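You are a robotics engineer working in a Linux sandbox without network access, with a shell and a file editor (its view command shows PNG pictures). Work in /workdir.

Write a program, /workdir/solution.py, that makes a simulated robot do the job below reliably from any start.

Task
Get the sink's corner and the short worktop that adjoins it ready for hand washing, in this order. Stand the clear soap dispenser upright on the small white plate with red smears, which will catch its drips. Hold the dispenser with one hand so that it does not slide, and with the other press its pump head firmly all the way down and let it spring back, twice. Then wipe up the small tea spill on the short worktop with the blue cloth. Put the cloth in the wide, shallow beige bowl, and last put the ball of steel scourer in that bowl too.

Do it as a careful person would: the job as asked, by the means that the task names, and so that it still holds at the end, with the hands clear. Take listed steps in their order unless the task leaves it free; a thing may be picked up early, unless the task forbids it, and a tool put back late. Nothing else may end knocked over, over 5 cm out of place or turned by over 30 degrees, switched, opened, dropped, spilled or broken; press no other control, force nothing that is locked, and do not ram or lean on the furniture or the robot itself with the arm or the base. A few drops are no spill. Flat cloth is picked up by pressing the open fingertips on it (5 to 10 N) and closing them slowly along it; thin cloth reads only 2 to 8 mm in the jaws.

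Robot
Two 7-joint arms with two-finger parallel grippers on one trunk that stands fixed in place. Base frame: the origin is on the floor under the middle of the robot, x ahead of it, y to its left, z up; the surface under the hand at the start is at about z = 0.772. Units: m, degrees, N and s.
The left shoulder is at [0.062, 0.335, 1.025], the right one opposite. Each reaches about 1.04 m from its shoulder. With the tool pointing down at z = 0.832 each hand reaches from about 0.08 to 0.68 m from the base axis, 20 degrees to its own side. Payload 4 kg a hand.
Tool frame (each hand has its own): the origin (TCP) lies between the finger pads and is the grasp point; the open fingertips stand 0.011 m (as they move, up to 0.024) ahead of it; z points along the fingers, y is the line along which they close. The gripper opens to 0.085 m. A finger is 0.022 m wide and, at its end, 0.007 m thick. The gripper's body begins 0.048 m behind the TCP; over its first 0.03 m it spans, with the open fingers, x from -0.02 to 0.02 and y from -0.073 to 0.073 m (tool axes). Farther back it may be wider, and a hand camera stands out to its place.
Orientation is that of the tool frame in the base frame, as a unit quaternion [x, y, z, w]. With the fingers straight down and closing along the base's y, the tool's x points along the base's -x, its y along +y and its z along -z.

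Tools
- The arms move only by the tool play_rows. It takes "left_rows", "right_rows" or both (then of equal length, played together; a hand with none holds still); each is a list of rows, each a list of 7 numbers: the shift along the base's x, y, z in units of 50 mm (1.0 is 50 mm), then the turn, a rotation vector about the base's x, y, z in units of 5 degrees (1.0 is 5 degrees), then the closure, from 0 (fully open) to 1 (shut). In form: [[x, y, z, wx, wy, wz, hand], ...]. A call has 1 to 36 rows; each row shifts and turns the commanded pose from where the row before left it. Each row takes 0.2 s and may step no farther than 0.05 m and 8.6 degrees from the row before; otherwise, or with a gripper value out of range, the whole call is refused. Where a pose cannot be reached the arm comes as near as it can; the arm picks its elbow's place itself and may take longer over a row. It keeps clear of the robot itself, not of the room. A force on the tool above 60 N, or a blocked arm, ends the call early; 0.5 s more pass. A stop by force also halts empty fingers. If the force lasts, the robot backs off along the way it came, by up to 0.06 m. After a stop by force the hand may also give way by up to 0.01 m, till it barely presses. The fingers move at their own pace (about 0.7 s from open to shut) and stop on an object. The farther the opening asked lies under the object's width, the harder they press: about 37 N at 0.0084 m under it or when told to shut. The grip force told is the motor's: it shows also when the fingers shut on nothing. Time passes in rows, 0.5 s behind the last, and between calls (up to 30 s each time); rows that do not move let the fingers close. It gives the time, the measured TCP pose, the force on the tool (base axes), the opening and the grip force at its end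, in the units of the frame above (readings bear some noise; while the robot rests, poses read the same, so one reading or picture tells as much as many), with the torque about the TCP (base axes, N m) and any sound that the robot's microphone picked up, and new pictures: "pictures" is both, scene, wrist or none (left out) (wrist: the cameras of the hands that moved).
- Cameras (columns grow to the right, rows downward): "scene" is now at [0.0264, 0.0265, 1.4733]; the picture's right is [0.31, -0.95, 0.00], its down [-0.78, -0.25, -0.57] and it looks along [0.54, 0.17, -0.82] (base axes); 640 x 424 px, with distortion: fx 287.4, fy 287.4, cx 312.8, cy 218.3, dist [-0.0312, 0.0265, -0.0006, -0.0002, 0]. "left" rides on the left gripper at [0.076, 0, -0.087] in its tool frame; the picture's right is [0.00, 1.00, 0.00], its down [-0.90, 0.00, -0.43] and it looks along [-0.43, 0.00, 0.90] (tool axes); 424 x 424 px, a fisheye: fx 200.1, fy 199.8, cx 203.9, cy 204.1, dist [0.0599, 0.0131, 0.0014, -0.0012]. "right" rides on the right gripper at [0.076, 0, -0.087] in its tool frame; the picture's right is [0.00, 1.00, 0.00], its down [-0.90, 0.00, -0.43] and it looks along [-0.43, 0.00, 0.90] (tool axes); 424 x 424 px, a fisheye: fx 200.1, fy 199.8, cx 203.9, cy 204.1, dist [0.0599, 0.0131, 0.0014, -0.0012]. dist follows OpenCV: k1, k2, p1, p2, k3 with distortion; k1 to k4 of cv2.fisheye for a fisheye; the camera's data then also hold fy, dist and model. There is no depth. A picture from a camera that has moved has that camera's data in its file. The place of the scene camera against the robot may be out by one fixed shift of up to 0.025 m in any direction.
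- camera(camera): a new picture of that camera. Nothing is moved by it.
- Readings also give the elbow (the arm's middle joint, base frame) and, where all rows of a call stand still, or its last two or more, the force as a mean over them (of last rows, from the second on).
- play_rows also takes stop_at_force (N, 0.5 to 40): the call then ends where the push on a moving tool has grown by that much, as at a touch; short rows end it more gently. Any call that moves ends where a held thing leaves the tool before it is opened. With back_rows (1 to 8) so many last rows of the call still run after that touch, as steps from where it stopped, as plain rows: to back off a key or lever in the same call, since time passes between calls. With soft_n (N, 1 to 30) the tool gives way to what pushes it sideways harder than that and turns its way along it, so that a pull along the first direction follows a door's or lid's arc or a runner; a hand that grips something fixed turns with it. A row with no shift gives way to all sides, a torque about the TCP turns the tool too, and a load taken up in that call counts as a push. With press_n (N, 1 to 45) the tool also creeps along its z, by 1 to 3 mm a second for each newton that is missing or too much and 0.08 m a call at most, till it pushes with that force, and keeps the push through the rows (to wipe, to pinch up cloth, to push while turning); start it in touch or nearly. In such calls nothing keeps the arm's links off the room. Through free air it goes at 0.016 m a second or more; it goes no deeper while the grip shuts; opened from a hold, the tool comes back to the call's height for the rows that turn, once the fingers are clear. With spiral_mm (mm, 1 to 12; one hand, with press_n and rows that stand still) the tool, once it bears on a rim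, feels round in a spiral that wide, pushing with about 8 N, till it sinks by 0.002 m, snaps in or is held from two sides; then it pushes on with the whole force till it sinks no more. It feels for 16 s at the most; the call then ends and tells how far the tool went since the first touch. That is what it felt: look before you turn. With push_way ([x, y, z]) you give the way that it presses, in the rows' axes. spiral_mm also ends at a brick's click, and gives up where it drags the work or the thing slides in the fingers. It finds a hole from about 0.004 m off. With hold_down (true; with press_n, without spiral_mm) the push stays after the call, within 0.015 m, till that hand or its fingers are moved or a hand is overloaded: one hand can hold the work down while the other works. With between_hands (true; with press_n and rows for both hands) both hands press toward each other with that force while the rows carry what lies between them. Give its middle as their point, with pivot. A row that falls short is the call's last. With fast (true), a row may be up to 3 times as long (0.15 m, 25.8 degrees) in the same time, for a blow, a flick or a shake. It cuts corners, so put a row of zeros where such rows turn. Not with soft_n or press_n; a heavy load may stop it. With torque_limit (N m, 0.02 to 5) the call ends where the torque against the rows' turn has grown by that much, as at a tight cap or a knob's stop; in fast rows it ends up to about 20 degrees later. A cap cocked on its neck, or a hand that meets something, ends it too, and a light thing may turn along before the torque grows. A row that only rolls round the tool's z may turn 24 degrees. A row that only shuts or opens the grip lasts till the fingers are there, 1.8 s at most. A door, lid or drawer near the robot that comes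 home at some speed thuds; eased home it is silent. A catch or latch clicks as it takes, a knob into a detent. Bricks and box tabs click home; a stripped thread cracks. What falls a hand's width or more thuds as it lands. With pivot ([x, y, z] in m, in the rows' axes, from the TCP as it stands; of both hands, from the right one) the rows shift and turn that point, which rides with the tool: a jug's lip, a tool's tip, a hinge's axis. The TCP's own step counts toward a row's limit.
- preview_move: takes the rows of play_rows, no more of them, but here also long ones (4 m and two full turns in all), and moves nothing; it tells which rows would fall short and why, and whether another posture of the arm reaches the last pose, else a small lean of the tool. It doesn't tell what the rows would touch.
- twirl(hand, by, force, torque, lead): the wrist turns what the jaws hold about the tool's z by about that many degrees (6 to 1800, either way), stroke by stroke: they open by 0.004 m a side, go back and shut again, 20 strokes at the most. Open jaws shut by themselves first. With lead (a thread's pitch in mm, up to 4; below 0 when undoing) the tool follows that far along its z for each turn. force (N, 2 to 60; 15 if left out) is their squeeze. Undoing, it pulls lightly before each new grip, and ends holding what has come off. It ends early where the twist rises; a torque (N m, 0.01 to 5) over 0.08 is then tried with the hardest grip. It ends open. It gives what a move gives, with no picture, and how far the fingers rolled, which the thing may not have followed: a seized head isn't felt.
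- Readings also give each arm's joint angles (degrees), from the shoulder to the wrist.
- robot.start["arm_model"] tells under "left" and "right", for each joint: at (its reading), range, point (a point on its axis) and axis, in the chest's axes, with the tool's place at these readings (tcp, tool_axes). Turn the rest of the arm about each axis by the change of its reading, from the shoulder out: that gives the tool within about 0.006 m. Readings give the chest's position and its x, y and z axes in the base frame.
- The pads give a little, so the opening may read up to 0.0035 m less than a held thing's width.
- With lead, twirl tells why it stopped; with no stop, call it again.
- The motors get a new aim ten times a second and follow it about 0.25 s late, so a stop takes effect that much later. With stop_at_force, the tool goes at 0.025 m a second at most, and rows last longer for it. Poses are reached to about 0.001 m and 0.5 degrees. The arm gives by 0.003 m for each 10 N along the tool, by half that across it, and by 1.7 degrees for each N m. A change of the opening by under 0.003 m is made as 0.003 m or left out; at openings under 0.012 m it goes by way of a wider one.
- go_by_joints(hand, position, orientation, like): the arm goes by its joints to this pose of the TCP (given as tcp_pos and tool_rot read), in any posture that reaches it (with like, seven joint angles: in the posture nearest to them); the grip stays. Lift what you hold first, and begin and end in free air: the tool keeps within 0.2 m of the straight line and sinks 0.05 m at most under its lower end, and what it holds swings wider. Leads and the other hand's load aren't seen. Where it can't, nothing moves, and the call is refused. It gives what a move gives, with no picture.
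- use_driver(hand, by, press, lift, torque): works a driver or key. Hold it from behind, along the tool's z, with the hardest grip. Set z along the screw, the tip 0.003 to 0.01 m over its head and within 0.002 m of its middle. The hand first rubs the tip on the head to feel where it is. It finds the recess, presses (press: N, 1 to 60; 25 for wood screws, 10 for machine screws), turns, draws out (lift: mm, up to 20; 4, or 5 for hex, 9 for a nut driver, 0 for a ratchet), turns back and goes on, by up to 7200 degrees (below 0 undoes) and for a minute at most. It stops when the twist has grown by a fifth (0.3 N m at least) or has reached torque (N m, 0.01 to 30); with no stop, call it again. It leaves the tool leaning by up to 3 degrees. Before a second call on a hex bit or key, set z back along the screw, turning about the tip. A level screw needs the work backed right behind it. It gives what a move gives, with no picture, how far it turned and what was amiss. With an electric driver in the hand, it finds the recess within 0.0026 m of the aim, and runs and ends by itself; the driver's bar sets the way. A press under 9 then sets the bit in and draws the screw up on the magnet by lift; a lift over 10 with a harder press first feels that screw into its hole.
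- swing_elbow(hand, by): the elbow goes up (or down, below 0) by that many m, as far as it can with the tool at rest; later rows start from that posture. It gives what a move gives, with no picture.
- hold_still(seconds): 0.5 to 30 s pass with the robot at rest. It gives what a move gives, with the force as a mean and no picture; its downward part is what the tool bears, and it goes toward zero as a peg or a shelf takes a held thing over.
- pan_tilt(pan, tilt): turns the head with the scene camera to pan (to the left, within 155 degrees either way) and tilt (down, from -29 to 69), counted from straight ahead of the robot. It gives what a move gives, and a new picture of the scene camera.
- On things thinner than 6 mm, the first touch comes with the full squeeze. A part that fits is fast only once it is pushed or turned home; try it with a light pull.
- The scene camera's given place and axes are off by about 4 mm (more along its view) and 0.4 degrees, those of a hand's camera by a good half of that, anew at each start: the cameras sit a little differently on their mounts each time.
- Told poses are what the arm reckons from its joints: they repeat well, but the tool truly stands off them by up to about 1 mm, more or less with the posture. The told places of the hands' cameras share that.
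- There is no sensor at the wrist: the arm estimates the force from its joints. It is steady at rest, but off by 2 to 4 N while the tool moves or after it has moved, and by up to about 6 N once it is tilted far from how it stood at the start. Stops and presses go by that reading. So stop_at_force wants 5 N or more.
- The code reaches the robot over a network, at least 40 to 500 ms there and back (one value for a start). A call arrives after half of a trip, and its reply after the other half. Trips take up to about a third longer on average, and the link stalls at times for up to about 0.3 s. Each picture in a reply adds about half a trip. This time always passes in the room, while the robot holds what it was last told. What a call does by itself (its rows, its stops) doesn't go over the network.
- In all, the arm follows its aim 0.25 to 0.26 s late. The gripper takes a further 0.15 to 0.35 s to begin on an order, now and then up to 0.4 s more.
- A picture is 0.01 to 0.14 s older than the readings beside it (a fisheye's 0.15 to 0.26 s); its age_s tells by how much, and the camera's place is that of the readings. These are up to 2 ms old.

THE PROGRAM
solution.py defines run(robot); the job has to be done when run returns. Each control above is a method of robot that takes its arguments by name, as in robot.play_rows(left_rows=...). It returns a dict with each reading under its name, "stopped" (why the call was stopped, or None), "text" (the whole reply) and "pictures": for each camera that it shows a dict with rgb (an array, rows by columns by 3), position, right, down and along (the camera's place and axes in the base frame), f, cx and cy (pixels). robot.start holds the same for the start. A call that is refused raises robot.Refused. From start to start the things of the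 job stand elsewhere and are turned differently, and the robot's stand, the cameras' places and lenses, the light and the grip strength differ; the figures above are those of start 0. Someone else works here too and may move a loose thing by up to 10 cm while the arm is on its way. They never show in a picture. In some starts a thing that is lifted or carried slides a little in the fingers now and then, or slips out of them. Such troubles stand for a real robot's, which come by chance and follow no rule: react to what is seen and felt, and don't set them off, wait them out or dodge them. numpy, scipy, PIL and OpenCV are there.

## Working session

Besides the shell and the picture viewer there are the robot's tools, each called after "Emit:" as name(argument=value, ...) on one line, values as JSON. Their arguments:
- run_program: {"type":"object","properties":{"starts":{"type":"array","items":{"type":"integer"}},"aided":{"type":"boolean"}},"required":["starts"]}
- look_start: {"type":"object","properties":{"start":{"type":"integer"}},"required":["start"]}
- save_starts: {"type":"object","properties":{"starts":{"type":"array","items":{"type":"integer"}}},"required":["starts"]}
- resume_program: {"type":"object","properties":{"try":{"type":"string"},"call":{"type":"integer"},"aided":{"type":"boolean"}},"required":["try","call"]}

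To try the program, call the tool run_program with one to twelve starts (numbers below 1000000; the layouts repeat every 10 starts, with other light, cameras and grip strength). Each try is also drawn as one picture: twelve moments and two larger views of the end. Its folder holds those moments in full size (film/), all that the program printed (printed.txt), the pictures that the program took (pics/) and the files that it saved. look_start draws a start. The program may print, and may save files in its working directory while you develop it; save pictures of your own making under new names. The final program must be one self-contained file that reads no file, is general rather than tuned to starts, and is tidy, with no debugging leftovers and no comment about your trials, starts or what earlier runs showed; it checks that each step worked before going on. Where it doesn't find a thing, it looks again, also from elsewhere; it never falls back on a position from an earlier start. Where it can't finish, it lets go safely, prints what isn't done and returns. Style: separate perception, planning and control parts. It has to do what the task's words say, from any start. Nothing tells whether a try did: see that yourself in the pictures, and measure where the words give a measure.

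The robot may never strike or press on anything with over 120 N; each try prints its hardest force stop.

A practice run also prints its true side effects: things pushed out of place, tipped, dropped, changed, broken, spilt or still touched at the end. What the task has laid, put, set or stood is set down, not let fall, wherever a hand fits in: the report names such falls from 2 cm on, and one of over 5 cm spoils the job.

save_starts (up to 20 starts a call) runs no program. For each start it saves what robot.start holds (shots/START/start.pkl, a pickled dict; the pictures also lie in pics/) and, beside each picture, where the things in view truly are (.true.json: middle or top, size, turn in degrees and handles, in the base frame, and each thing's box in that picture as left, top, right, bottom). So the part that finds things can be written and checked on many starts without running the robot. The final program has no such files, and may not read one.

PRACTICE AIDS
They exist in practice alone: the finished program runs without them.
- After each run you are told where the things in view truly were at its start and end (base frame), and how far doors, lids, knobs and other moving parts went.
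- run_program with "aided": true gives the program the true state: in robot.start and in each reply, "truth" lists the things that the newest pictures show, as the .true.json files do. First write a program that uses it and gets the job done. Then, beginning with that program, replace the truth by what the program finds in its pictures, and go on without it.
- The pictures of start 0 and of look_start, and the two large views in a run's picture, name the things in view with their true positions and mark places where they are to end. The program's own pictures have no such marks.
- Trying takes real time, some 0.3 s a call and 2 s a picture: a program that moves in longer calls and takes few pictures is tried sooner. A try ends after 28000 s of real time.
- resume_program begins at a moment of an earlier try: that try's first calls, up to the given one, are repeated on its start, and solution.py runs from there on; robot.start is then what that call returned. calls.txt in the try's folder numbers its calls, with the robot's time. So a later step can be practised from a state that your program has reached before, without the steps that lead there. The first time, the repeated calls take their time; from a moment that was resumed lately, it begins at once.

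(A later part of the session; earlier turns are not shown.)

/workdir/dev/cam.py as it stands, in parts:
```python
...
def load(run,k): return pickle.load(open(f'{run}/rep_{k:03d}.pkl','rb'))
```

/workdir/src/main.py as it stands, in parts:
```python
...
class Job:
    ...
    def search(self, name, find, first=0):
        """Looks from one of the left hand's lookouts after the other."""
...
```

Emit:
run_program(starts=[21,22,23,24,25,26,27,28,29], aided=true)

```text
start 21: the program ran to its end; ended at 163 s after 136 calls; force stops 0; side effects: none; picture: runs/011_start21/film.png
truly, at the start (base frame, m): clear soap dispenser middle [0.511, -0.206, 0.972], turned 128.0 degrees; side plate middle [0.447, -0.03, 0.91], turned -90.0 degrees; soap pump middle [0.514, -0.199, 1.056], slid to -0.0 (shut 0.0, open 0.009); blue scouring cloth middle [0.594, 0.179, 0.912], its own corners [[0.539, 0.212, 0.901], [0.561, 0.122, 0.901], [0.639, 0.156, 0.931], [0.639, 0.242, 0.901]], 94% lying open; pasta bowl middle [0.336, 0.471, 0.922], turned 180.0 degrees; steel scourer middle [0.735, 0.08, 0.912], turned -45.0 degrees
truly, at the end (base frame, m): clear soap dispenser middle [0.445, -0.024, 0.978], turned 140.0 degrees; side plate middle [0.448, -0.03, 0.91], turned -90.0 degrees; soap pump middle [0.447, -0.017, 1.062], slid to -0.0 (shut 0.0, open 0.009); blue scouring cloth middle [0.336, 0.479, 0.917], its own corners [[0.285, 0.456, 0.907], [0.324, 0.423, 0.907], [0.388, 0.482, 0.924], [0.337, 0.55, 0.944]], 86% lying open; pasta bowl middle [0.336, 0.471, 0.922], turned 180.0 degrees; steel scourer middle [0.349, 0.467, 0.93], turned 27.0 degrees; food waste caddy lid middle [0.429, 0.72, 1.065], turned to -0.0 degrees (shut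 0.0, open 108.0); food waste caddy middle [0.43, 0.72, 0.979], turned -90.0 degrees; food waste caddy handle middle [0.505, 0.719, 1.025], turned to -94.0 degrees (shut -94.0, open 94.0); creased paper towel middle [0.729, -0.237, 0.932], its own corners [[0.725, -0.175, 0.9], [0.762, -0.266, 0.9], [0.781, -0.289, 0.961], [0.711, -0.197, 0.973]], 29% lying open; yellow sponge middle [0.782, -0.338, 0.911]; spent kitchen roll core middle [0.72, 0.63, 1.024], turned -90.0 degrees; knob middle [0.72, 0.63, 1.175], turned -90.0 degrees; coffee pot middle [0.74, 0.44, 1.0], turned -120.0 degrees; kitchen roll stand middle [0.72, 0.63, 1.037], turned -90.0 degrees
truly, parts that move: soap pump slides from 0 (shut) to 9 (open) mm: -0 at the start, -0 to 9 on the way, -0 at the end; hot tap turns from 0 (shut) to 90 (open) degrees: 0 at the start, 0 to 0 on the way, 0 at the end; cold tap turns from 0 (shut) to 90 (open) degrees: 0 at the start, 0 to 0 on the way, 0 at the end; right pan cupboard door turns from 0 (shut) to 108 (open) degrees: 0 at the start, 0 to 0 on the way, 0 at the end; food waste caddy lid turns from 0 (shut) to 108 (open) degrees: -0 at the start, -0 to -0 on the way, -0 at the end; food waste caddy handle turns from -94 (shut) to 94 (open) degrees: -94 at the start, -94 to -94 on the way, -94 at the end; left pan cupboard door turns from 0 (shut) to 108 (open) degrees: 0 at the start, 0 to 0 on the way, 0 at the end
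The job is done.
t 162.9 pics 40 calls 136

start 22: the program ran to its end; ended at 233 s after 160 calls; force stops 0; side effects: none; picture: runs/011_start22/film.png
truly, at the start (base frame, m): clear soap dispenser middle [0.658, -0.276, 0.972], turned 113.0 degrees; side plate middle [0.447, -0.08, 0.91], turned -90.0 degrees; soap pump middle [0.663, -0.27, 1.056], slid to -0.0 (shut 0.0, open 0.009); blue scouring cloth middle [0.594, 0.129, 0.912], its own corners [[0.539, 0.162, 0.901], [0.561, 0.072, 0.901], [0.639, 0.106, 0.931], [0.639, 0.192, 0.901]], 94% lying open; pasta bowl middle [0.374, 0.413, 0.922], turned -46.0 degrees; steel scourer middle [0.775, 0.059, 0.912], turned -130.0 degrees; hot tap middle [0.705, -0.623, 1.15], turned to 0.0 degrees (shut 0.0, open 90.0)
truly, at the end (base frame, m): clear soap dispenser middle [0.446, -0.078, 0.978], turned 159.0 degrees; side plate middle [0.448, -0.08, 0.91], turned -90.0 degrees; soap pump middle [0.446, -0.07, 1.062], slid to -0.0 (shut 0.0, open 0.009); blue scouring cloth middle [0.368, 0.425, 0.917], its own corners [[0.347, 0.402, 0.907], [0.354, 0.364, 0.906], [0.417, 0.42, 0.924], [0.381, 0.496, 0.947]], 80% lying open; pasta bowl middle [0.374, 0.413, 0.922], turned -46.0 degrees; steel scourer middle [0.374, 0.404, 0.926], turned -90.0 degrees; food waste caddy lid middle [0.429, 0.67, 1.065], turned to -0.0 degrees (shut 0.0, open 108.0); food waste caddy middle [0.43, 0.67, 0.979], turned -90.0 degrees; food waste caddy handle middle [0.505, 0.669, 1.025], turned to -94.0 degrees (shut -94.0, open 94.0); creased paper towel middle [0.729, -0.287, 0.932], its own corners [[0.725, -0.225, 0.9], [0.762, -0.316, 0.9], [0.781, -0.339, 0.961], [0.711, -0.247, 0.973]],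 29% lying open; spent kitchen roll core middle [0.72, 0.58, 1.024], turned -90.0 degrees; knob middle [0.72, 0.58, 1.175], turned -90.0 degrees; coffee pot middle [0.74, 0.39, 1.0], turned -120.0 degrees; yellow sponge middle [0.782, -0.388, 0.911]; kitchen roll stand middle [0.72, 0.58, 1.037], turned -90.0 degrees
truly, parts that move: soap pump slides from 0 (shut) to 9 (open) mm: -0 at the start, -0 to 9 on the way, -0 at the end; hot tap turns from 0 (shut) to 90 (open) degrees: 0 at the start, 0 to 0 on the way, 0 at the end; right pan cupboard door turns from 0 (shut) to 108 (open) degrees: 0 at the start, 0 to 0 on the way, 0 at the end; food waste caddy lid turns from 0 (shut) to 108 (open) degrees: -0 at the start, -0 to -0 on the way, -0 at the end; food waste caddy handle turns from -94 (shut) to 94 (open) degrees: -94 at the start, -94 to -94 on the way, -94 at the end; left pan cupboard door turns from 0 (shut) to 108 (open) degrees: 0 at the start, 0 to 0 on the way, 0 at the end
Could not stand the dispenser on the plate: the dispenser has slid down in the fingers.
The job is done.
t 232.7 pics 49 calls 160

start 23: the program ran to its end; ended at 235 s after 146 calls; force stops 0; side effects: none; picture: runs/011_start23/film.png
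truly, at the start (base frame, m): clear soap dispenser middle [0.529, -0.293, 0.972], turned -172.0 degrees; side plate middle [0.397, -0.08, 0.91], turned -90.0 degrees; soap pump middle [0.525, -0.287, 1.056], slid to -0.0 (shut 0.0, open 0.009); blue scouring cloth middle [0.544, 0.129, 0.912], its own corners [[0.489, 0.162, 0.901], [0.511, 0.072, 0.901], [0.589, 0.106, 0.931], [0.589, 0.192, 0.901]], 94% lying open; pasta bowl middle [0.409, 0.386, 0.922], turned 111.0 degrees; steel scourer middle [0.731, 0.018, 0.912], turned -82.0 degrees
truly, at the end (base frame, m): clear soap dispenser middle [0.397, -0.081, 0.978], turned -179.0 degrees; side plate middle [0.398, -0.08, 0.91], turned -90.0 degrees; soap pump middle [0.393, -0.074, 1.062], slid to -0.0 (shut 0.0, open 0.009); blue scouring cloth middle [0.409, 0.389, 0.916], its own corners [[0.35, 0.405, 0.922], [0.379, 0.348, 0.907], [0.452, 0.366, 0.929], [0.453, 0.416, 0.911]], 79% lying open; pasta bowl middle [0.409, 0.386, 0.922], turned 111.0 degrees; steel scourer middle [0.408, 0.383, 0.927], turned -45.0 degrees; food waste caddy lid middle [0.379, 0.67, 1.065], turned to -0.0 degrees (shut 0.0, open 108.0); food waste caddy handle middle [0.455, 0.669, 1.025], turned to -94.0 degrees (shut -94.0, open 94.0); food waste caddy middle [0.38, 0.67, 0.979], turned -90.0 degrees; coffee pot middle [0.69, 0.39, 1.0], turned -120.0 degrees; creased paper towel middle [0.679, -0.287, 0.932], its own corners [[0.675, -0.225, 0.9], [0.712, -0.316, 0.9], [0.731, -0.339, 0.961], [0.661, -0.247, 0.973]], 29% lying open; spent kitchen roll core middle [0.67, 0.58, 1.024], turned -90.0 degrees; knob middle [0.67, 0.58, 1.175], turned -90.0 degrees; yellow sponge middle [0.732, -0.388, 0.911]; kitchen roll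 stand middle [0.67, 0.58, 1.037], turned -90.0 degrees
truly, parts that move: soap pump slides from 0 (shut) to 9 (open) mm: -0 at the start, -0 to 9 on the way, -0 at the end; hot tap turns from 0 (shut) to 90 (open) degrees: 0 at the start, 0 to 0 on the way, 0 at the end; cold tap turns from 0 (shut) to 90 (open) degrees: 0 at the start, 0 to 0 on the way, 0 at the end; right pan cupboard door turns from 0 (shut) to 108 (open) degrees: 0 at the start, 0 to 0 on the way, 0 at the end; food waste caddy handle turns from -94 (shut) to 94 (open) degrees: -94 at the start, -94 to -94 on the way, -94 at the end; food waste caddy lid turns from 0 (shut) to 108 (open) degrees: -0 at the start, -0 to -0 on the way, -0 at the end
The job is done.
t 234.4 pics 42 calls 146

start 24: the program ran to its end; ended at 252 s after 170 calls; force stops 0; side effects: none; picture: runs/011_start24/film.png
truly, at the start (base frame, m): clear soap dispenser middle [0.538, -0.257, 0.972], turned -12.0 degrees; side plate middle [0.447, -0.08, 0.91], turned -90.0 degrees; soap pump middle [0.54, -0.265, 1.056], slid to -0.0 (shut 0.0, open 0.009); blue scouring cloth middle [0.594, 0.129, 0.912], its own corners [[0.539, 0.162, 0.901], [0.561, 0.072, 0.901], [0.639, 0.106, 0.931], [0.639, 0.192, 0.901]], 94% lying open; pasta bowl middle [0.381, 0.406, 0.922], turned -33.0 degrees; steel scourer middle [0.752, 0.07, 0.912], turned 139.0 degrees
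truly, at the end (base frame, m): clear soap dispenser middle [0.436, -0.076, 0.978], turned 148.0 degrees; side plate middle [0.448, -0.08, 0.91], turned -90.0 degrees; soap pump middle [0.437, -0.068, 1.062], slid to -0.0 (shut 0.0, open 0.009); blue scouring cloth middle [0.381, 0.416, 0.915], its own corners [[0.32, 0.431, 0.926], [0.356, 0.36, 0.907], [0.423, 0.4, 0.933], [0.418, 0.48, 0.944]], 90% lying open; pasta bowl middle [0.381, 0.406, 0.922], turned -33.0 degrees; steel scourer middle [0.379, 0.402, 0.922], turned -178.0 degrees; food waste caddy lid middle [0.429, 0.67, 1.065], turned to -0.0 degrees (shut 0.0, open 108.0); food waste caddy middle [0.43, 0.67, 0.979], turned -90.0 degrees; food waste caddy handle middle [0.505, 0.669, 1.025], turned to -94.0 degrees (shut -94.0, open 94.0); creased paper towel middle [0.729, -0.287, 0.932], its own corners [[0.725, -0.225, 0.9], [0.762, -0.316, 0.9], [0.781, -0.339, 0.961], [0.711, -0.247, 0.973]], 29% lying open; coffee pot middle [0.74, 0.39, 1.0], turned -120.0 degrees; spent kitchen roll core middle [0.72, 0.58, 1.024], turned -90.0 degrees; knob middle [0.72, 0.58, 1.175], turned -90.0 degrees; yellow sponge middle [0.782, -0.388, 0.911]; kitchen roll stand middle [0.72, 0.58, 1.037], turned -90.0 degrees
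truly, parts that move: soap pump slides from 0 (shut) to 9 (open) mm: -0 at the start, -0 to 9 on the way, -0 at the end; hot tap turns from 0 (shut) to 90 (open) degrees: 0 at the start, 0 to 0 on the way, 0 at the end; cold tap turns from 0 (shut) to 90 (open) degrees: 0 at the start, 0 to 0 on the way, 0 at the end; right pan cupboard door turns from 0 (shut) to 108 (open) degrees: 0 at the start, 0 to 0 on the way, 0 at the end; food waste caddy lid turns from 0 (shut) to 108 (open) degrees: -0 at the start, -0 to -0 on the way, -0 at the end; food waste caddy handle turns from -94 (shut) to 94 (open) degrees: -94 at the start, -94 to -94 on the way, -94 at the end; left pan cupboard door turns from 0 (shut) to 108 (open) degrees: 0 at the start, 0 to 0 on the way, 0 at the end
The job is done.
t 251.1 pics 46 calls 170

start 25: the program ran to its end; ended at 174 s after 135 calls; force stops 0; side effects: none; picture: runs/011_start25/film.png
truly, at the start (base frame, m): clear soap dispenser middle [0.639, -0.245, 0.972], turned 150.0 degrees; side plate middle [0.447, -0.13, 0.91], turned -90.0 degrees; soap pump middle [0.64, -0.237, 1.056], slid to -0.0 (shut 0.0, open 0.009); blue scouring cloth middle [0.594, 0.079, 0.912], its own corners [[0.539, 0.112, 0.901], [0.561, 0.022, 0.901], [0.639, 0.056, 0.931], [0.639, 0.142, 0.901]], 94% lying open; pasta bowl middle [0.353, 0.32, 0.922], turned 176.0 degrees; steel scourer middle [0.685, -0.041, 0.912], turned -109.0 degrees
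truly, at the end (base frame, m): clear soap dispenser middle [0.442, -0.125, 0.978], turned -169.0 degrees; side plate middle [0.447, -0.13, 0.91], turned -90.0 degrees; soap pump middle [0.437, -0.119, 1.062], slid to -0.0 (shut 0.0, open 0.009); blue scouring cloth middle [0.339, 0.353, 0.921], its own corners [[0.314, 0.311, 0.907], [0.313, 0.311, 0.907], [0.361, 0.355, 0.952], [0.403, 0.374, 0.933]], 50% lying open; pasta bowl middle [0.353, 0.32, 0.922], turned 176.0 degrees; steel scourer middle [0.351, 0.32, 0.922], turned -81.0 degrees; food waste caddy lid middle [0.429, 0.62, 1.065], turned to -0.0 degrees (shut 0.0, open 108.0); food waste caddy middle [0.43, 0.62, 0.979], turned -90.0 degrees; food waste caddy handle middle [0.505, 0.619, 1.025], turned to -94.0 degrees (shut -94.0, open 94.0); creased paper towel middle [0.729, -0.337, 0.932], its own corners [[0.725, -0.275, 0.9], [0.762, -0.366, 0.9], [0.781, -0.389, 0.961], [0.711, -0.297, 0.973]], 29% lying open; yellow sponge middle [0.782, -0.438, 0.911]; coffee pot middle [0.74, 0.34, 1.0], turned -120.0 degrees; spent kitchen roll core middle [0.72, 0.53, 1.024], turned -90.0 degrees; knob middle [0.72, 0.53, 1.175], turned -90.0 degrees
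truly, parts that move: soap pump slides from 0 (shut) to 9 (open) mm: -0 at the start, -0 to 9 on the way, -0 at the end; right pan cupboard door turns from 0 (shut) to 108 (open) degrees: 0 at the start, 0 to 0 on the way, 0 at the end; food waste caddy lid turns from 0 (shut) to 108 (open) degrees: -0 at the start, -0 to -0 on the way, -0 at the end; food waste caddy handle turns from -94 (shut) to 94 (open) degrees: -94 at the start, -94 to -94 on the way, -94 at the end; left pan cupboard door turns from 0 (shut) to 108 (open) degrees: 0 at the start, 0 to 0 on the way, 0 at the end
The job is done.
t 173.5 pics 40 calls 135

start 26: the program ran to its end; ended at 184 s after 160 calls; force stops 0; side effects: none; picture: runs/011_start26/film.png
truly, at the start (base frame, m): clear soap dispenser middle [0.428, -0.216, 0.972], turned -81.0 degrees; side plate middle [0.447, -0.03, 0.91], turned -90.0 degrees; soap pump middle [0.422, -0.221, 1.056], slid to -0.0 (shut 0.0, open 0.009); blue scouring cloth middle [0.594, 0.179, 0.912], its own corners [[0.539, 0.212, 0.901], [0.561, 0.122, 0.901], [0.639, 0.156, 0.931], [0.639, 0.242, 0.901]], 94% lying open; pasta bowl middle [0.351, 0.397, 0.922], turned -14.0 degrees; steel scourer middle [0.705, 0.065, 0.912], turned 34.0 degrees
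truly, at the end (base frame, m): clear soap dispenser middle [0.45, -0.035, 0.978], turned -178.0 degrees; side plate middle [0.448, -0.03, 0.91], turned -90.0 degrees; soap pump middle [0.446, -0.029, 1.062], slid to -0.0 (shut 0.0, open 0.009); blue scouring cloth middle [0.343, 0.408, 0.92], its own corners [[0.302, 0.392, 0.907], [0.328, 0.349, 0.911], [0.396, 0.409, 0.915], [0.366, 0.477, 0.945]], 83% lying open; pasta bowl middle [0.351, 0.397, 0.922], turned -14.0 degrees; steel scourer middle [0.36, 0.386, 0.927], turned 78.0 degrees; food waste caddy lid middle [0.429, 0.72, 1.065], turned to -0.0 degrees (shut 0.0, open 108.0); food waste caddy middle [0.43, 0.72, 0.979], turned -90.0 degrees; food waste caddy handle middle [0.505, 0.719, 1.025], turned to -94.0 degrees (shut -94.0, open 94.0); creased paper towel middle [0.729, -0.237, 0.932], its own corners [[0.725, -0.175, 0.9], [0.762, -0.266, 0.9], [0.781, -0.289, 0.961], [0.711, -0.197, 0.973]], 29% lying open; yellow sponge middle [0.782, -0.338, 0.911]; coffee pot middle [0.74, 0.44, 1.0], turned -120.0 degrees; spent kitchen roll core middle [0.72, 0.63, 1.024], turned -90.0 degrees; knob middle [0.72, 0.63, 1.175], turned -90.0 degrees
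truly, parts that move: soap pump slides from 0 (shut) to 9 (open) mm: -0 at the start, -0 to 9 on the way, -0 at the end; hot tap turns from 0 (shut) to 90 (open) degrees: 0 at the start, 0 to 0 on the way, 0 at the end; cold tap turns from 0 (shut) to 90 (open) degrees: 0 at the start, 0 to 0 on the way, 0 at the end; right pan cupboard door turns from 0 (shut) to 108 (open) degrees: 0 at the start, 0 to 0 on the way, 0 at the end; food waste caddy lid turns from 0 (shut) to 108 (open) degrees: -0 at the start, -0 to -0 on the way, -0 at the end; food waste caddy handle turns from -94 (shut) to 94 (open) degrees: -94 at the start, -94 to -94 on the way, -94 at the end
The job is done.
t 184.3 pics 44 calls 160

start 27: the program ran to its end; ended at 191 s after 160 calls; force stops 0; side effects: none; picture: runs/011_start27/film.png
truly, at the start (base frame, m): clear soap dispenser middle [0.524, -0.19, 0.972], turned -105.0 degrees; side plate middle [0.447, -0.03, 0.91], turned -90.0 degrees; soap pump middle [0.516, -0.192, 1.056], slid to -0.0 (shut 0.0, open 0.009); blue scouring cloth middle [0.594, 0.179, 0.912], its own corners [[0.539, 0.212, 0.901], [0.561, 0.122, 0.901], [0.639, 0.156, 0.931], [0.639, 0.242, 0.901]], 94% lying open; pasta bowl middle [0.376, 0.433, 0.922], turned -127.0 degrees; steel scourer middle [0.741, 0.174, 0.912], turned 169.0 degrees
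truly, at the end (base frame, m): clear soap dispenser middle [0.446, -0.025, 0.978], turned -176.0 degrees; side plate middle [0.448, -0.03, 0.91], turned -90.0 degrees; soap pump middle [0.442, -0.018, 1.062], slid to -0.0 (shut 0.0, open 0.009); blue scouring cloth middle [0.372, 0.446, 0.92], its own corners [[0.317, 0.446, 0.919], [0.352, 0.387, 0.907], [0.421, 0.435, 0.925], [0.417, 0.473, 0.916]], 75% lying open; pasta bowl middle [0.376, 0.433, 0.922], turned -127.0 degrees; steel scourer middle [0.375, 0.421, 0.924], turned -143.0 degrees; food waste caddy lid middle [0.429, 0.72, 1.065], turned to -0.0 degrees (shut 0.0, open 108.0); food waste caddy middle [0.43, 0.72, 0.979], turned -90.0 degrees; food waste caddy handle middle [0.505, 0.719, 1.025], turned to -94.0 degrees (shut -94.0, open 94.0); creased paper towel middle [0.729, -0.237, 0.932], its own corners [[0.725, -0.175, 0.9], [0.762, -0.266, 0.9], [0.781, -0.289, 0.961], [0.711, -0.197, 0.973]], 29% lying open; coffee pot middle [0.74, 0.44, 1.0], turned -120.0 degrees; spent kitchen roll core middle [0.72, 0.63, 1.024], turned -90.0 degrees; yellow sponge middle [0.782, -0.338, 0.911]; knob middle [0.72, 0.63, 1.175], turned -90.0 degrees; kitchen roll stand middle [0.72, 0.63, 1.037], turned -90.0 degrees
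truly, parts that move: soap pump slides from 0 (shut) to 9 (open) mm: -0 at the start, -0 to 9 on the way, -0 at the end; hot tap turns from 0 (shut) to 90 (open) degrees: 0 at the start, 0 to 0 on the way, 0 at the end; swivel spout turns from 0 (shut) to 80 (open) degrees: 0 at the start, 0 to 0 on the way, 0 at the end; cold tap turns from 0 (shut) to 90 (open) degrees: 0 at the start, 0 to 0 on the way, 0 at the end; right pan cupboard door turns from 0 (shut) to 108 (open) degrees: 0 at the start, 0 to 0 on the way, 0 at the end; food waste caddy lid turns from 0 (shut) to 108 (open) degrees: -0 at the start, -0 to -0 on the way, -0 at the end; food waste caddy handle turns from -94 (shut) to 94 (open) degrees: -94 at the start, -94 to -94 on the way, -94 at the end; left pan cupboard door turns from 0 (shut) to 108 (open) degrees: 0 at the start, 0 to 0 on the way, 0 at the end
The job is done.
t 191.3 pics 44 calls 160

start 28: the program ran to its end; ended at 212 s after 173 calls; force stops 0; side effects: none; picture: runs/011_start28/film.png
truly, at the start (base frame, m): clear soap dispenser middle [0.498, -0.193, 0.972], turned -25.0 degrees; side plate middle [0.447, -0.03, 0.91], turned -90.0 degrees; soap pump middle [0.498, -0.201, 1.056], slid to -0.0 (shut 0.0, open 0.009); blue scouring cloth middle [0.594, 0.179, 0.912], its own corners [[0.539, 0.212, 0.901], [0.561, 0.122, 0.901], [0.639, 0.156, 0.931], [0.639, 0.242, 0.901]], 94% lying open; pasta bowl middle [0.371, 0.422, 0.922], turned -175.0 degrees; steel scourer middle [0.774, 0.016, 0.912], turned 96.0 degrees
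truly, at the end (base frame, m): clear soap dispenser middle [0.441, -0.026, 0.978], turned 120.0 degrees; side plate middle [0.448, -0.03, 0.91], turned -90.0 degrees; soap pump middle [0.446, -0.019, 1.062], slid to -0.0 (shut 0.0, open 0.009); blue scouring cloth middle [0.368, 0.433, 0.918], its own corners [[0.322, 0.417, 0.907], [0.36, 0.371, 0.907], [0.418, 0.43, 0.926], [0.383, 0.504, 0.946]], 89% lying open; pasta bowl middle [0.371, 0.422, 0.922], turned -175.0 degrees; steel scourer middle [0.375, 0.417, 0.927], turned 143.0 degrees; food waste caddy lid middle [0.429, 0.72, 1.065], turned to -0.0 degrees (shut 0.0, open 108.0); food waste caddy middle [0.43, 0.72, 0.979], turned -90.0 degrees; food waste caddy handle middle [0.505, 0.719, 1.025], turned to -94.0 degrees (shut -94.0, open 94.0); creased paper towel middle [0.729, -0.237, 0.932], its own corners [[0.725, -0.175, 0.9], [0.762, -0.266, 0.9], [0.781, -0.289, 0.961], [0.711, -0.197, 0.973]], 29% lying open; coffee pot middle [0.74, 0.44, 1.0], turned -120.0 degrees; yellow sponge middle [0.782, -0.338, 0.911]; spent kitchen roll core middle [0.72, 0.63, 1.024], turned -90.0 degrees; knob middle [0.72, 0.63, 1.175], turned -90.0 degrees; kitchen roll stand middle [0.72, 0.63, 1.037], turned -90.0 degrees
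truly, parts that move: soap pump slides from 0 (shut) to 9 (open) mm: -0 at the start, -0 to 9 on the way, -0 at the end; hot tap turns from 0 (shut) to 90 (open) degrees: 0 at the start, 0 to 0 on the way, 0 at the end; swivel spout turns from 0 (shut) to 80 (open) degrees: 0 at the start, 0 to 0 on the way, 0 at the end; cold tap turns from 0 (shut) to 90 (open) degrees: 0 at the start, 0 to 0 on the way, 0 at the end; right pan cupboard door turns from 0 (shut) to 108 (open) degrees: 0 at the start, 0 to 0 on the way, 0 at the end; food waste caddy lid turns from 0 (shut) to 108 (open) degrees: -0 at the start, -0 to -0 on the way, -0 at the end; food waste caddy handle turns from -94 (shut) to 94 (open) degrees: -94 at the start, -94 to -94 on the way, -94 at the end; left pan cupboard door turns from 0 (shut) to 108 (open) degrees: 0 at the start, 0 to 0 on the way, 0 at the end
The job is done.
t 211.9 pics 46 calls 173

start 29: the program ran to its end; ended at 202 s after 145 calls; force stops 0; side effects: none; picture: runs/011_start29/film.png
truly, at the start (base frame, m): clear soap dispenser middle [0.586, -0.261, 0.972], turned -162.0 degrees; side plate middle [0.447, -0.08, 0.91], turned -90.0 degrees; soap pump middle [0.581, -0.256, 1.056], slid to -0.0 (shut 0.0, open 0.009); blue scouring cloth middle [0.594, 0.129, 0.912], its own corners [[0.539, 0.162, 0.901], [0.561, 0.072, 0.901], [0.639, 0.106, 0.931], [0.639, 0.192, 0.901]], 94% lying open; pasta bowl middle [0.398, 0.391, 0.922], turned -5.0 degrees; steel scourer middle [0.773, 0.112, 0.912], turned 121.0 degrees
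truly, at the end (base frame, m): clear soap dispenser middle [0.447, -0.079, 0.978], turned -177.0 degrees; side plate middle [0.448, -0.08, 0.91], turned -90.0 degrees; soap pump middle [0.443, -0.072, 1.062], slid to -0.0 (shut 0.0, open 0.009); blue scouring cloth middle [0.402, 0.399, 0.917], its own corners [[0.347, 0.397, 0.909], [0.391, 0.338, 0.906], [0.447, 0.387, 0.933], [0.442, 0.426, 0.914]], 74% lying open; pasta bowl middle [0.398, 0.391, 0.922], turned -5.0 degrees; steel scourer middle [0.389, 0.379, 0.922], turned 159.0 degrees; food waste caddy lid middle [0.429, 0.67, 1.065], turned to -0.0 degrees (shut 0.0, open 108.0); food waste caddy middle [0.43, 0.67, 0.979], turned -90.0 degrees; food waste caddy handle middle [0.505, 0.669, 1.025], turned to -94.0 degrees (shut -94.0, open 94.0); creased paper towel middle [0.729, -0.287, 0.932], its own corners [[0.725, -0.225, 0.9], [0.762, -0.316, 0.9], [0.781, -0.339, 0.961], [0.711, -0.247, 0.973]], 29% lying open; coffee pot middle [0.74, 0.39, 1.0], turned -120.0 degrees; spent kitchen roll core middle [0.72, 0.58, 1.024], turned -90.0 degrees; knob middle [0.72, 0.58, 1.175], turned -90.0 degrees; yellow sponge middle [0.782, -0.388, 0.911]; kitchen roll stand middle [0.72, 0.58, 1.037], turned -90.0 degrees
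truly, parts that move: soap pump slides from 0 (shut) to 9 (open) mm: -0 at the start, -0 to 9 on the way, -0 at the end; hot tap turns from 0 (shut) to 90 (open) degrees: 0 at the start, 0 to 0 on the way, 0 at the end; cold tap turns from 0 (shut) to 90 (open) degrees: 0 at the start, 0 to 0 on the way, 0 at the end; right pan cupboard door turns from 0 (shut) to 108 (open) degrees: 0 at the start, 0 to 0 on the way, 0 at the end; food waste caddy lid turns from 0 (shut) to 108 (open) degrees: -0 at the start, -0 to -0 on the way, -0 at the end; food waste caddy handle turns from -94 (shut) to 94 (open) degrees: -94 at the start, -94 to -94 on the way, -94 at the end; left pan cupboard door turns from 0 (shut) to 108 (open) degrees: 0 at the start, 0 to 0 on the way, 0 at the end
The job is done.
t 201.7 pics 42 calls 145
```

```bash
cd /workdir; cat > tools/audit.py <<'E'
import sys,re,glob
for run in sys.argv[1:]:
    L=open(run+'/log.txt').read().splitlines()
    print('==',run)
    out=[]
    tr=[l.split('find_traces')[1].strip().split('@')[0].replace('cells','') for l in L if 'find_traces' in l]
    w=[re.search(r'w (\S+)',l).group(1) for l in L if "press_n': 7" in l]
    pr=[re.search(r'\} \[.*?, .*?, (.*?)\].*F \[.*, (.*?)\] q',l).groups() for l in L if "press_n': 24" in l]
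    print(' traces',tr,'clothw',w[0] if w else None,w[-1] if w else None,'press',pr,'strokes',sum('nozzle_stroke (' in l for l in L))
    for l in L:
        if 'MISHAP' in l or ('None' in l and 'find_plate' not in l and 'nozzle_stroke' not in l) or 'stopped' in l or 'Traceback' in l: print('  ',re.sub(r' q \[.*?\]','',l)[:200])
    print('  plateNone',sum('find_plate None' in l for l in L),'of',sum('find_plate' in l for l in L))
E
python tools/audit.py runs/011_*
```

```text
== runs/011_start21
 traces ['700', '0', '0'] clothw 0.0019 0.0019 press [('1.0832', '24.9'), ('1.0833', '24.0')] strokes 0
  plateNone 3 of 9
== runs/011_start22
 traces ['676', '0', '0'] clothw 0.006 0.002 press [('1.0822', '23.8'), ('1.0822', '24.0')] strokes 0
     34.7 c21 !! MISHAP carry_bottle_to_plate the dispenser has slid down in the fingers
     34.7 c21 !! MISHAP stand_dispenser the dispenser has slid down in the fingers
  plateNone 3 of 11
== runs/011_start23
 traces ['697', '0', '0'] clothw 0.0025 0.0022 press [('1.0833', '23.9'), ('1.0832', '23.2')] strokes 1
  plateNone 0 of 9
== runs/011_start24
 traces ['705', '0', '0'] clothw 0.0067 0.0064 press [('1.0822', '25.0'), ('1.0821', '23.9')] strokes 3
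    247.1 c167    L 6 {'stop_at_force': 8} [0.3817, 0.4039, 0.9432] w 0.0528 F [-1.9, -0.9, 3.1] stopped in row 6 (left hand): the force on the tool changed by as much as was asked; the commanded pose no
  plateNone 3 of 9
== runs/011_start25
 traces ['692', '0', '0'] clothw 0.002 0.002 press [('1.0824', '23.9'), ('1.0824', '23.5')] strokes 0
  plateNone 0 of 9
== runs/011_start26
 traces ['587', '0', '0'] clothw 0.0064 0.0019 press [('1.0829', '23.5'), ('1.083', '23.2')] strokes 2
  plateNone 3 of 9
== runs/011_start27
 traces ['584', '7', '0'] clothw 0.0053 0.0019 press [('1.0835', '24.0'), ('1.0838', '25.1')] strokes 2
  plateNone 3 of 9
== runs/011_start28
 traces ['678', '0', '0'] clothw 0.0076 0.0073 press [('1.0824', '24.1'), ('1.0826', '25.0')] strokes 3
  plateNone 3 of 9
== runs/011_start29
 traces ['704', '0', '0'] clothw 0.0067 0.0019 press [('1.0826', '23.4'), ('1.0826', '23.9')] strokes 1
  plateNone 3 of 9
```

```bash
cd /workdir && ls runs/011_start21 | head -20; ls runs/011_start21/film runs/011_start21/pics | head -40; cat > tools/ends.py <<'E'
import sys,glob
from PIL import Image,ImageDraw
out=sys.argv[1]; runs=sys.argv[2:]
ims=[]
for r in runs:
    f=sorted(glob.glob(r+'/film/*'))
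    f=[x for x in f if x.endswith(('png','jpg'))]
    im=Image.open(f[11] if len(f)>11 else f[-1]).convert('RGB'); im=im.crop((110,90,560,300)); ImageDraw.Draw(im).text((4,4),r.split('/')[-1],fill=(255,255,0)); ims.append(im)
w,h=ims[0].size; n=3
S=Image.new('RGB',(w*n,h*((len(ims)+n-1)//n)))
for i,im in enumerate(ims): S.paste(im,((i%n)*w,(i//n)*h))
S.save(out)
E
python tools/ends.py view/ends.png runs/011_*
```

```text
calls.txt
film
film.png
log.txt
pics
printed.txt
rep_001.pkl
rep_002.pkl
rep_003.pkl
rep_004.pkl
rep_005.pkl
rep_006.pkl
rep_007.pkl
rep_008.pkl
rep_009.pkl
rep_010.pkl
rep_011.pkl
rep_012.pkl
rep_013.pkl
rep_014.pkl
runs/011_start21/film:
00_0s.png
01_11s.png
02_23s.png
03_39s.png
04_51s.png
05_63s.png
06_74s.png
07_89s.png
08_106s.png
09_132s.png
10_150s.png
11_163s.png

runs/011_start21/pics:
000_left.json
000_left.png
000_right.json
000_right.png
000_scene.json
000_scene.png
004_left.json
004_left.png
005_right.json
005_right.png
008_right.json
008_right.png
011_right.json
011_right.png
013_right.json
013_right.png
015_right.json
015_right.png
016_left.json
016_left.png
019_right.json
019_right.png
022_right.json
022_right.png
024_right.json
```

View /workdir/view/ends.png

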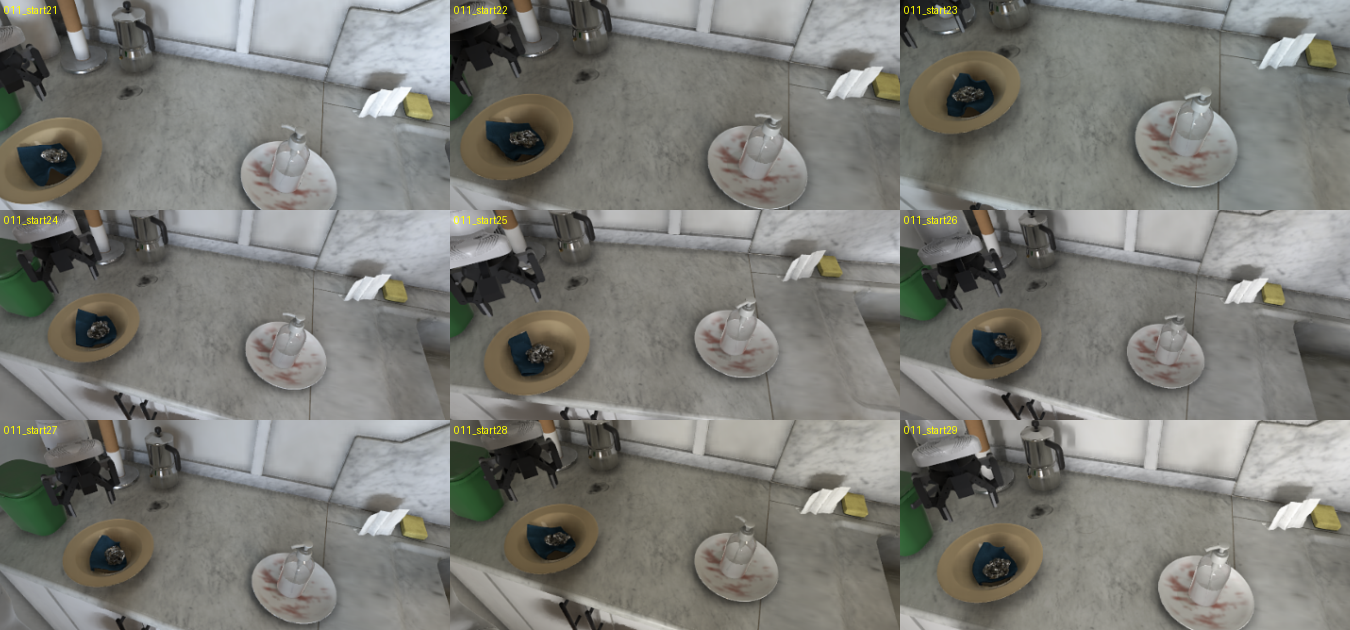

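```bash
cd /workdir && python - <<'E'
import pickle,glob
from PIL import Image
ims=[]
for run in ['runs/011_start21','runs/011_start22','runs/011_start28']:
    fs=sorted(glob.glob(run+'/rep_*.pkl'))
    rs=[pickle.load(open(f,'rb')) for f in fs]
    sel=[r for r in rs if r['tag']=='set_in_bowl']
    for r in (sel[0],sel[1],sel[-1]):
        ims.append(Image.fromarray(r['pictures']['left']['rgb']).crop((80,60,330,310)).resize((400,400),Image.LANCZOS))
S=Image.new('RGB',(1200,1200))
for i,im in enumerate(ims): S.paste(im,(i%3*400,i//3*400))
S.save('view/b.png')
E
sed 's/ q \[.*\]//; s/ plat\[.*//' runs/011_start22/log.txt | sed -n 20,75p | cut -c1-150
```

```text
  23.0 c11   find_bottle [ 0.656 -0.271  0.9  ]
  23.0 c11   nozzle 234.0 0.08 -> 45.0 False
  25.9 c12    R 7  [0.6584, -0.2692, 0.9608] w 0.0852 F [-0.7, -2.3, -2.2] 
  25.9 c13   pic 6 right disp[0.658, -0.276, 0.972]y52
  25.9 c13   find_bottle_in_hand [ 0.6553 -0.2722  0.9011]
  25.9 c14   pic 7 left disp[0.658, -0.276, 0.972]y52
  25.9 c14   find_plate [ 0.45  -0.078]
  29.0 c15    R 1  [0.6583, -0.2687, 0.9611] w 0.0636 F [-0.4, -2.4, -1.9] 
  29.0 c15 == carry_bottle_to_plate
  29.0 c16   pic 8 right disp[0.656, -0.272, 0.972]y53
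  29.0 c16   find_bottle_in_hand [ 0.6532 -0.2682  0.9008]
  31.3 c18    R 4  [0.6586, -0.2682, 0.9945] w 0.0632 F [0.8, -0.3, -4.5] 
  31.3 c19   pic 9 right disp[0.656, -0.272, 0.977]y51
  31.3 c19   find_bottle_in_hand [ 0.654  -0.2672  0.9052]
  33.3 c20    R 4 {'stop_at_force': 8} [0.6588, -0.268, 0.9908] w 0.0632 F [0.1, -0.2, -3.8] 
  34.7 c21    R 1  [0.6588, -0.268, 0.991] w 0.0852 F [0.0, -0.2, -2.2] 
  34.7 c21 !! MISHAP carry_bottle_to_plate the dispenser has slid down in the fingers
  34.7 c21 !! MISHAP stand_dispenser the dispenser has slid down in the fingers
  34.7 c21 == let_go
  36.3 c22    L 4  [0.4398, 0.1399, 1.1389] w 0.0852 F [-0.3, -1.4, 2.9] 
  37.6 c23    L 3  [0.4398, 0.1403, 1.1801] w 0.0852 F [-1.5, -0.9, 0.4] 
  39.8 c24    R 7  [0.5887, -0.3506, 1.0101] w 0.0852 F [0.3, -0.8, -1.7] 
  41.4 c25    R 4  [0.5883, -0.3506, 1.1193] w 0.0852 F [-1.0, -0.1, -2.7] 
  43.4 c26    R 6  [0.4598, -0.4201, 1.1388] w 0.0852 F [-0.2, -0.4, -3.0] 
  43.4 c26 == stand_dispenser
  43.4 c27   pic 10 left disp[0.655, -0.271, 0.972]y52
  43.4 c27   find_plate [ 0.45  -0.078]
  43.4 c27 == reach_round_bottle
  43.4 c28   pic 11 right disp[0.655, -0.271, 0.972]y52
  43.4 c28   find_bottle [ 0.6515 -0.2675  0.9   ]
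  43.4 c28   nozzle 282.0 0.4 -> 282.0 True
  47.0 c30    R 5  [0.5666, -0.3701, 1.0959] w 0.0852 F [-1.1, -0.9, -1.1] 
  47.0 c31   pic 12 right disp[0.655, -0.271, 0.972]y52
  47.0 c31   find_bottle [ 0.654  -0.2655  0.9   ]
  47.0 c31   nozzle 318.0 0.25 -> 282.0 False
  49.2 c32    R 4  [0.5558, -0.3842, 1.0193] w 0.0852 F [-0.4, -0.6, -0.8] 
  49.2 c33   pic 13 right disp[0.655, -0.271, 0.972]y52
  49.2 c33   find_bottle [ 0.654  -0.2655  0.9   ]
  49.2 c33   nozzle 234.0 0.14 -> 282.0 False
  51.4 c34    R 4  [0.6066, -0.3229, 0.9753] w 0.0852 F [-1.3, -0.7, -2.3] 
  51.4 c35   pic 14 right disp[0.655, -0.271, 0.972]y52
  51.4 c35   find_bottle [ 0.6535 -0.266   0.9   ]
  51.4 c35   nozzle 234.0 0.07 -> 282.0 False
  54.1 c36    R 7  [0.6554, -0.2626, 0.9612] w 0.0852 F [-0.7, -0.5, -1.5] 
  54.1 c37   pic 15 right disp[0.655, -0.271, 0.972]y52
  54.1 c37   find_bottle_in_hand [ 0.6524 -0.2676  0.9013]
  54.1 c38   pic 16 left disp[0.655, -0.271, 0.972]y52
  54.1 c38   find_plate [ 0.45  -0.078]
  57.2 c39    R 1  [0.6553, -0.2629, 0.9615] w 0.0636 F [-0.6, -0.5, -1.8] 
  57.2 c39 == carry_bottle_to_plate
  57.2 c40   pic 17 right disp[0.652, -0.267, 0.972]y55
  57.2 c40   find_bottle_in_hand [ 0.6493 -0.2629  0.9012]
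  59.5 c42    R 4  [0.6556, -0.263, 0.9938] w 0.0636 F [-0.7, -0.6, -4.0] 
  59.5 c43   pic 18 right disp[0.652, -0.267, 1.004]y55
  59.5 c43   find_bottle_in_hand [ 0.6501 -0.2625  0.9327]
  62.8 c44    R 10  [0.5593, -0.1739, 0.995] w 0.0636 F [1.2, -0.5, -4.7] 
```

View /workdir/view/b.png

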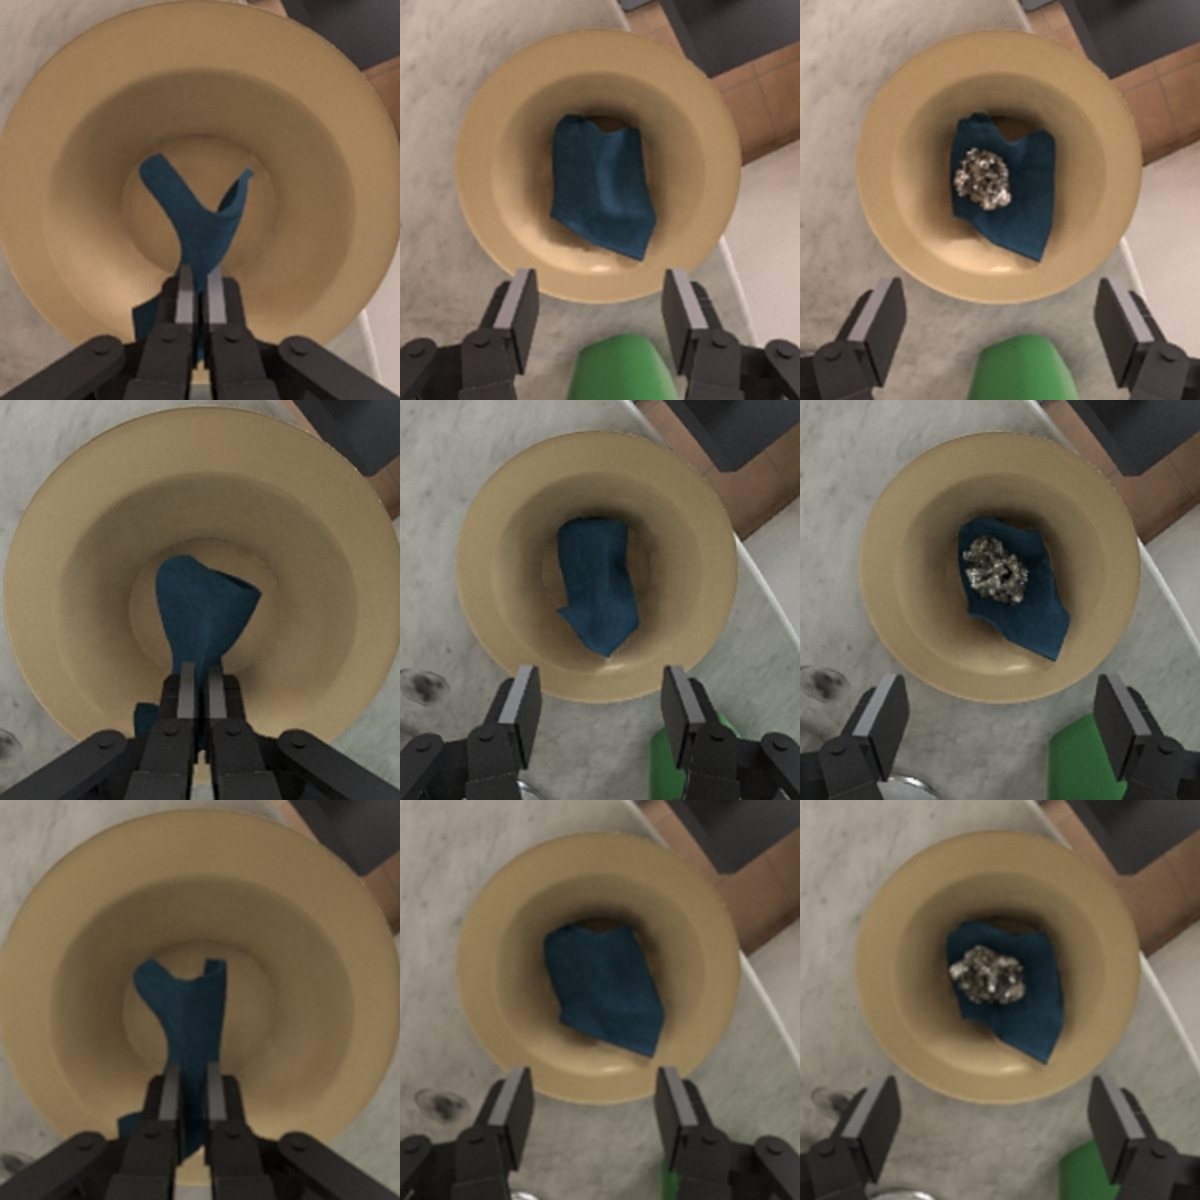

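```bash
cd /workdir && cat > tools/moves.py <<'E'
import sys,glob,pickle,numpy as np
for run in sys.argv[1:]:
    last={}; out=[]
    for f in sorted(glob.glob(run+'/rep_*.pkl')):
        r=pickle.load(open(f,'rb'))
        for t in r.get('truth',[]):
            n=t['name']; c=np.array(t['centre'])
            if n in last and np.linalg.norm(c[:2]-last[n][:2])>0.012 and 'pump' not in n:
                near=min(np.linalg.norm(np.array(r[h+'_tcp_pos'])-c) for h in ('left','right'))
                if near>0.05 and not (r['tag']=='set_in_bowl' and near<0.2): out.append((f[-7:-4],r['tag'],n,last[n].tolist(),c.tolist()))
            last[n]=c
    print(run,out)
E
python tools/moves.py runs/010* runs/011_*; python tools/moves.py runs/008* runs/009_* | cut -c1-400
```

```text
runs/010_start0 []
runs/011_start21 []
runs/011_start22 []
runs/011_start23 []
runs/011_start24 []
runs/011_start25 []
runs/011_start26 []
runs/011_start27 []
runs/011_start28 []
runs/011_start29 []
runs/008_start10 []
runs/008_start14 []
runs/009_start11 []
runs/009_start12 [('040', 'clothin', 'blue scouring cloth', [0.374, 0.418, 0.98], [0.369, 0.429, 0.921])]
runs/009_start13 []
runs/009_start15 []
runs/009_start16 []
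runs/009_start17 []
runs/009_start18 []
runs/009_start19 [('019', 'over', 'side plate', [0.447, -0.08, 0.91], [0.496, 0.04, 0.91]), ('037', 'wiped', 'side plate', [0.496, 0.04, 0.91], [0.51, 0.046, 0.91])]
```

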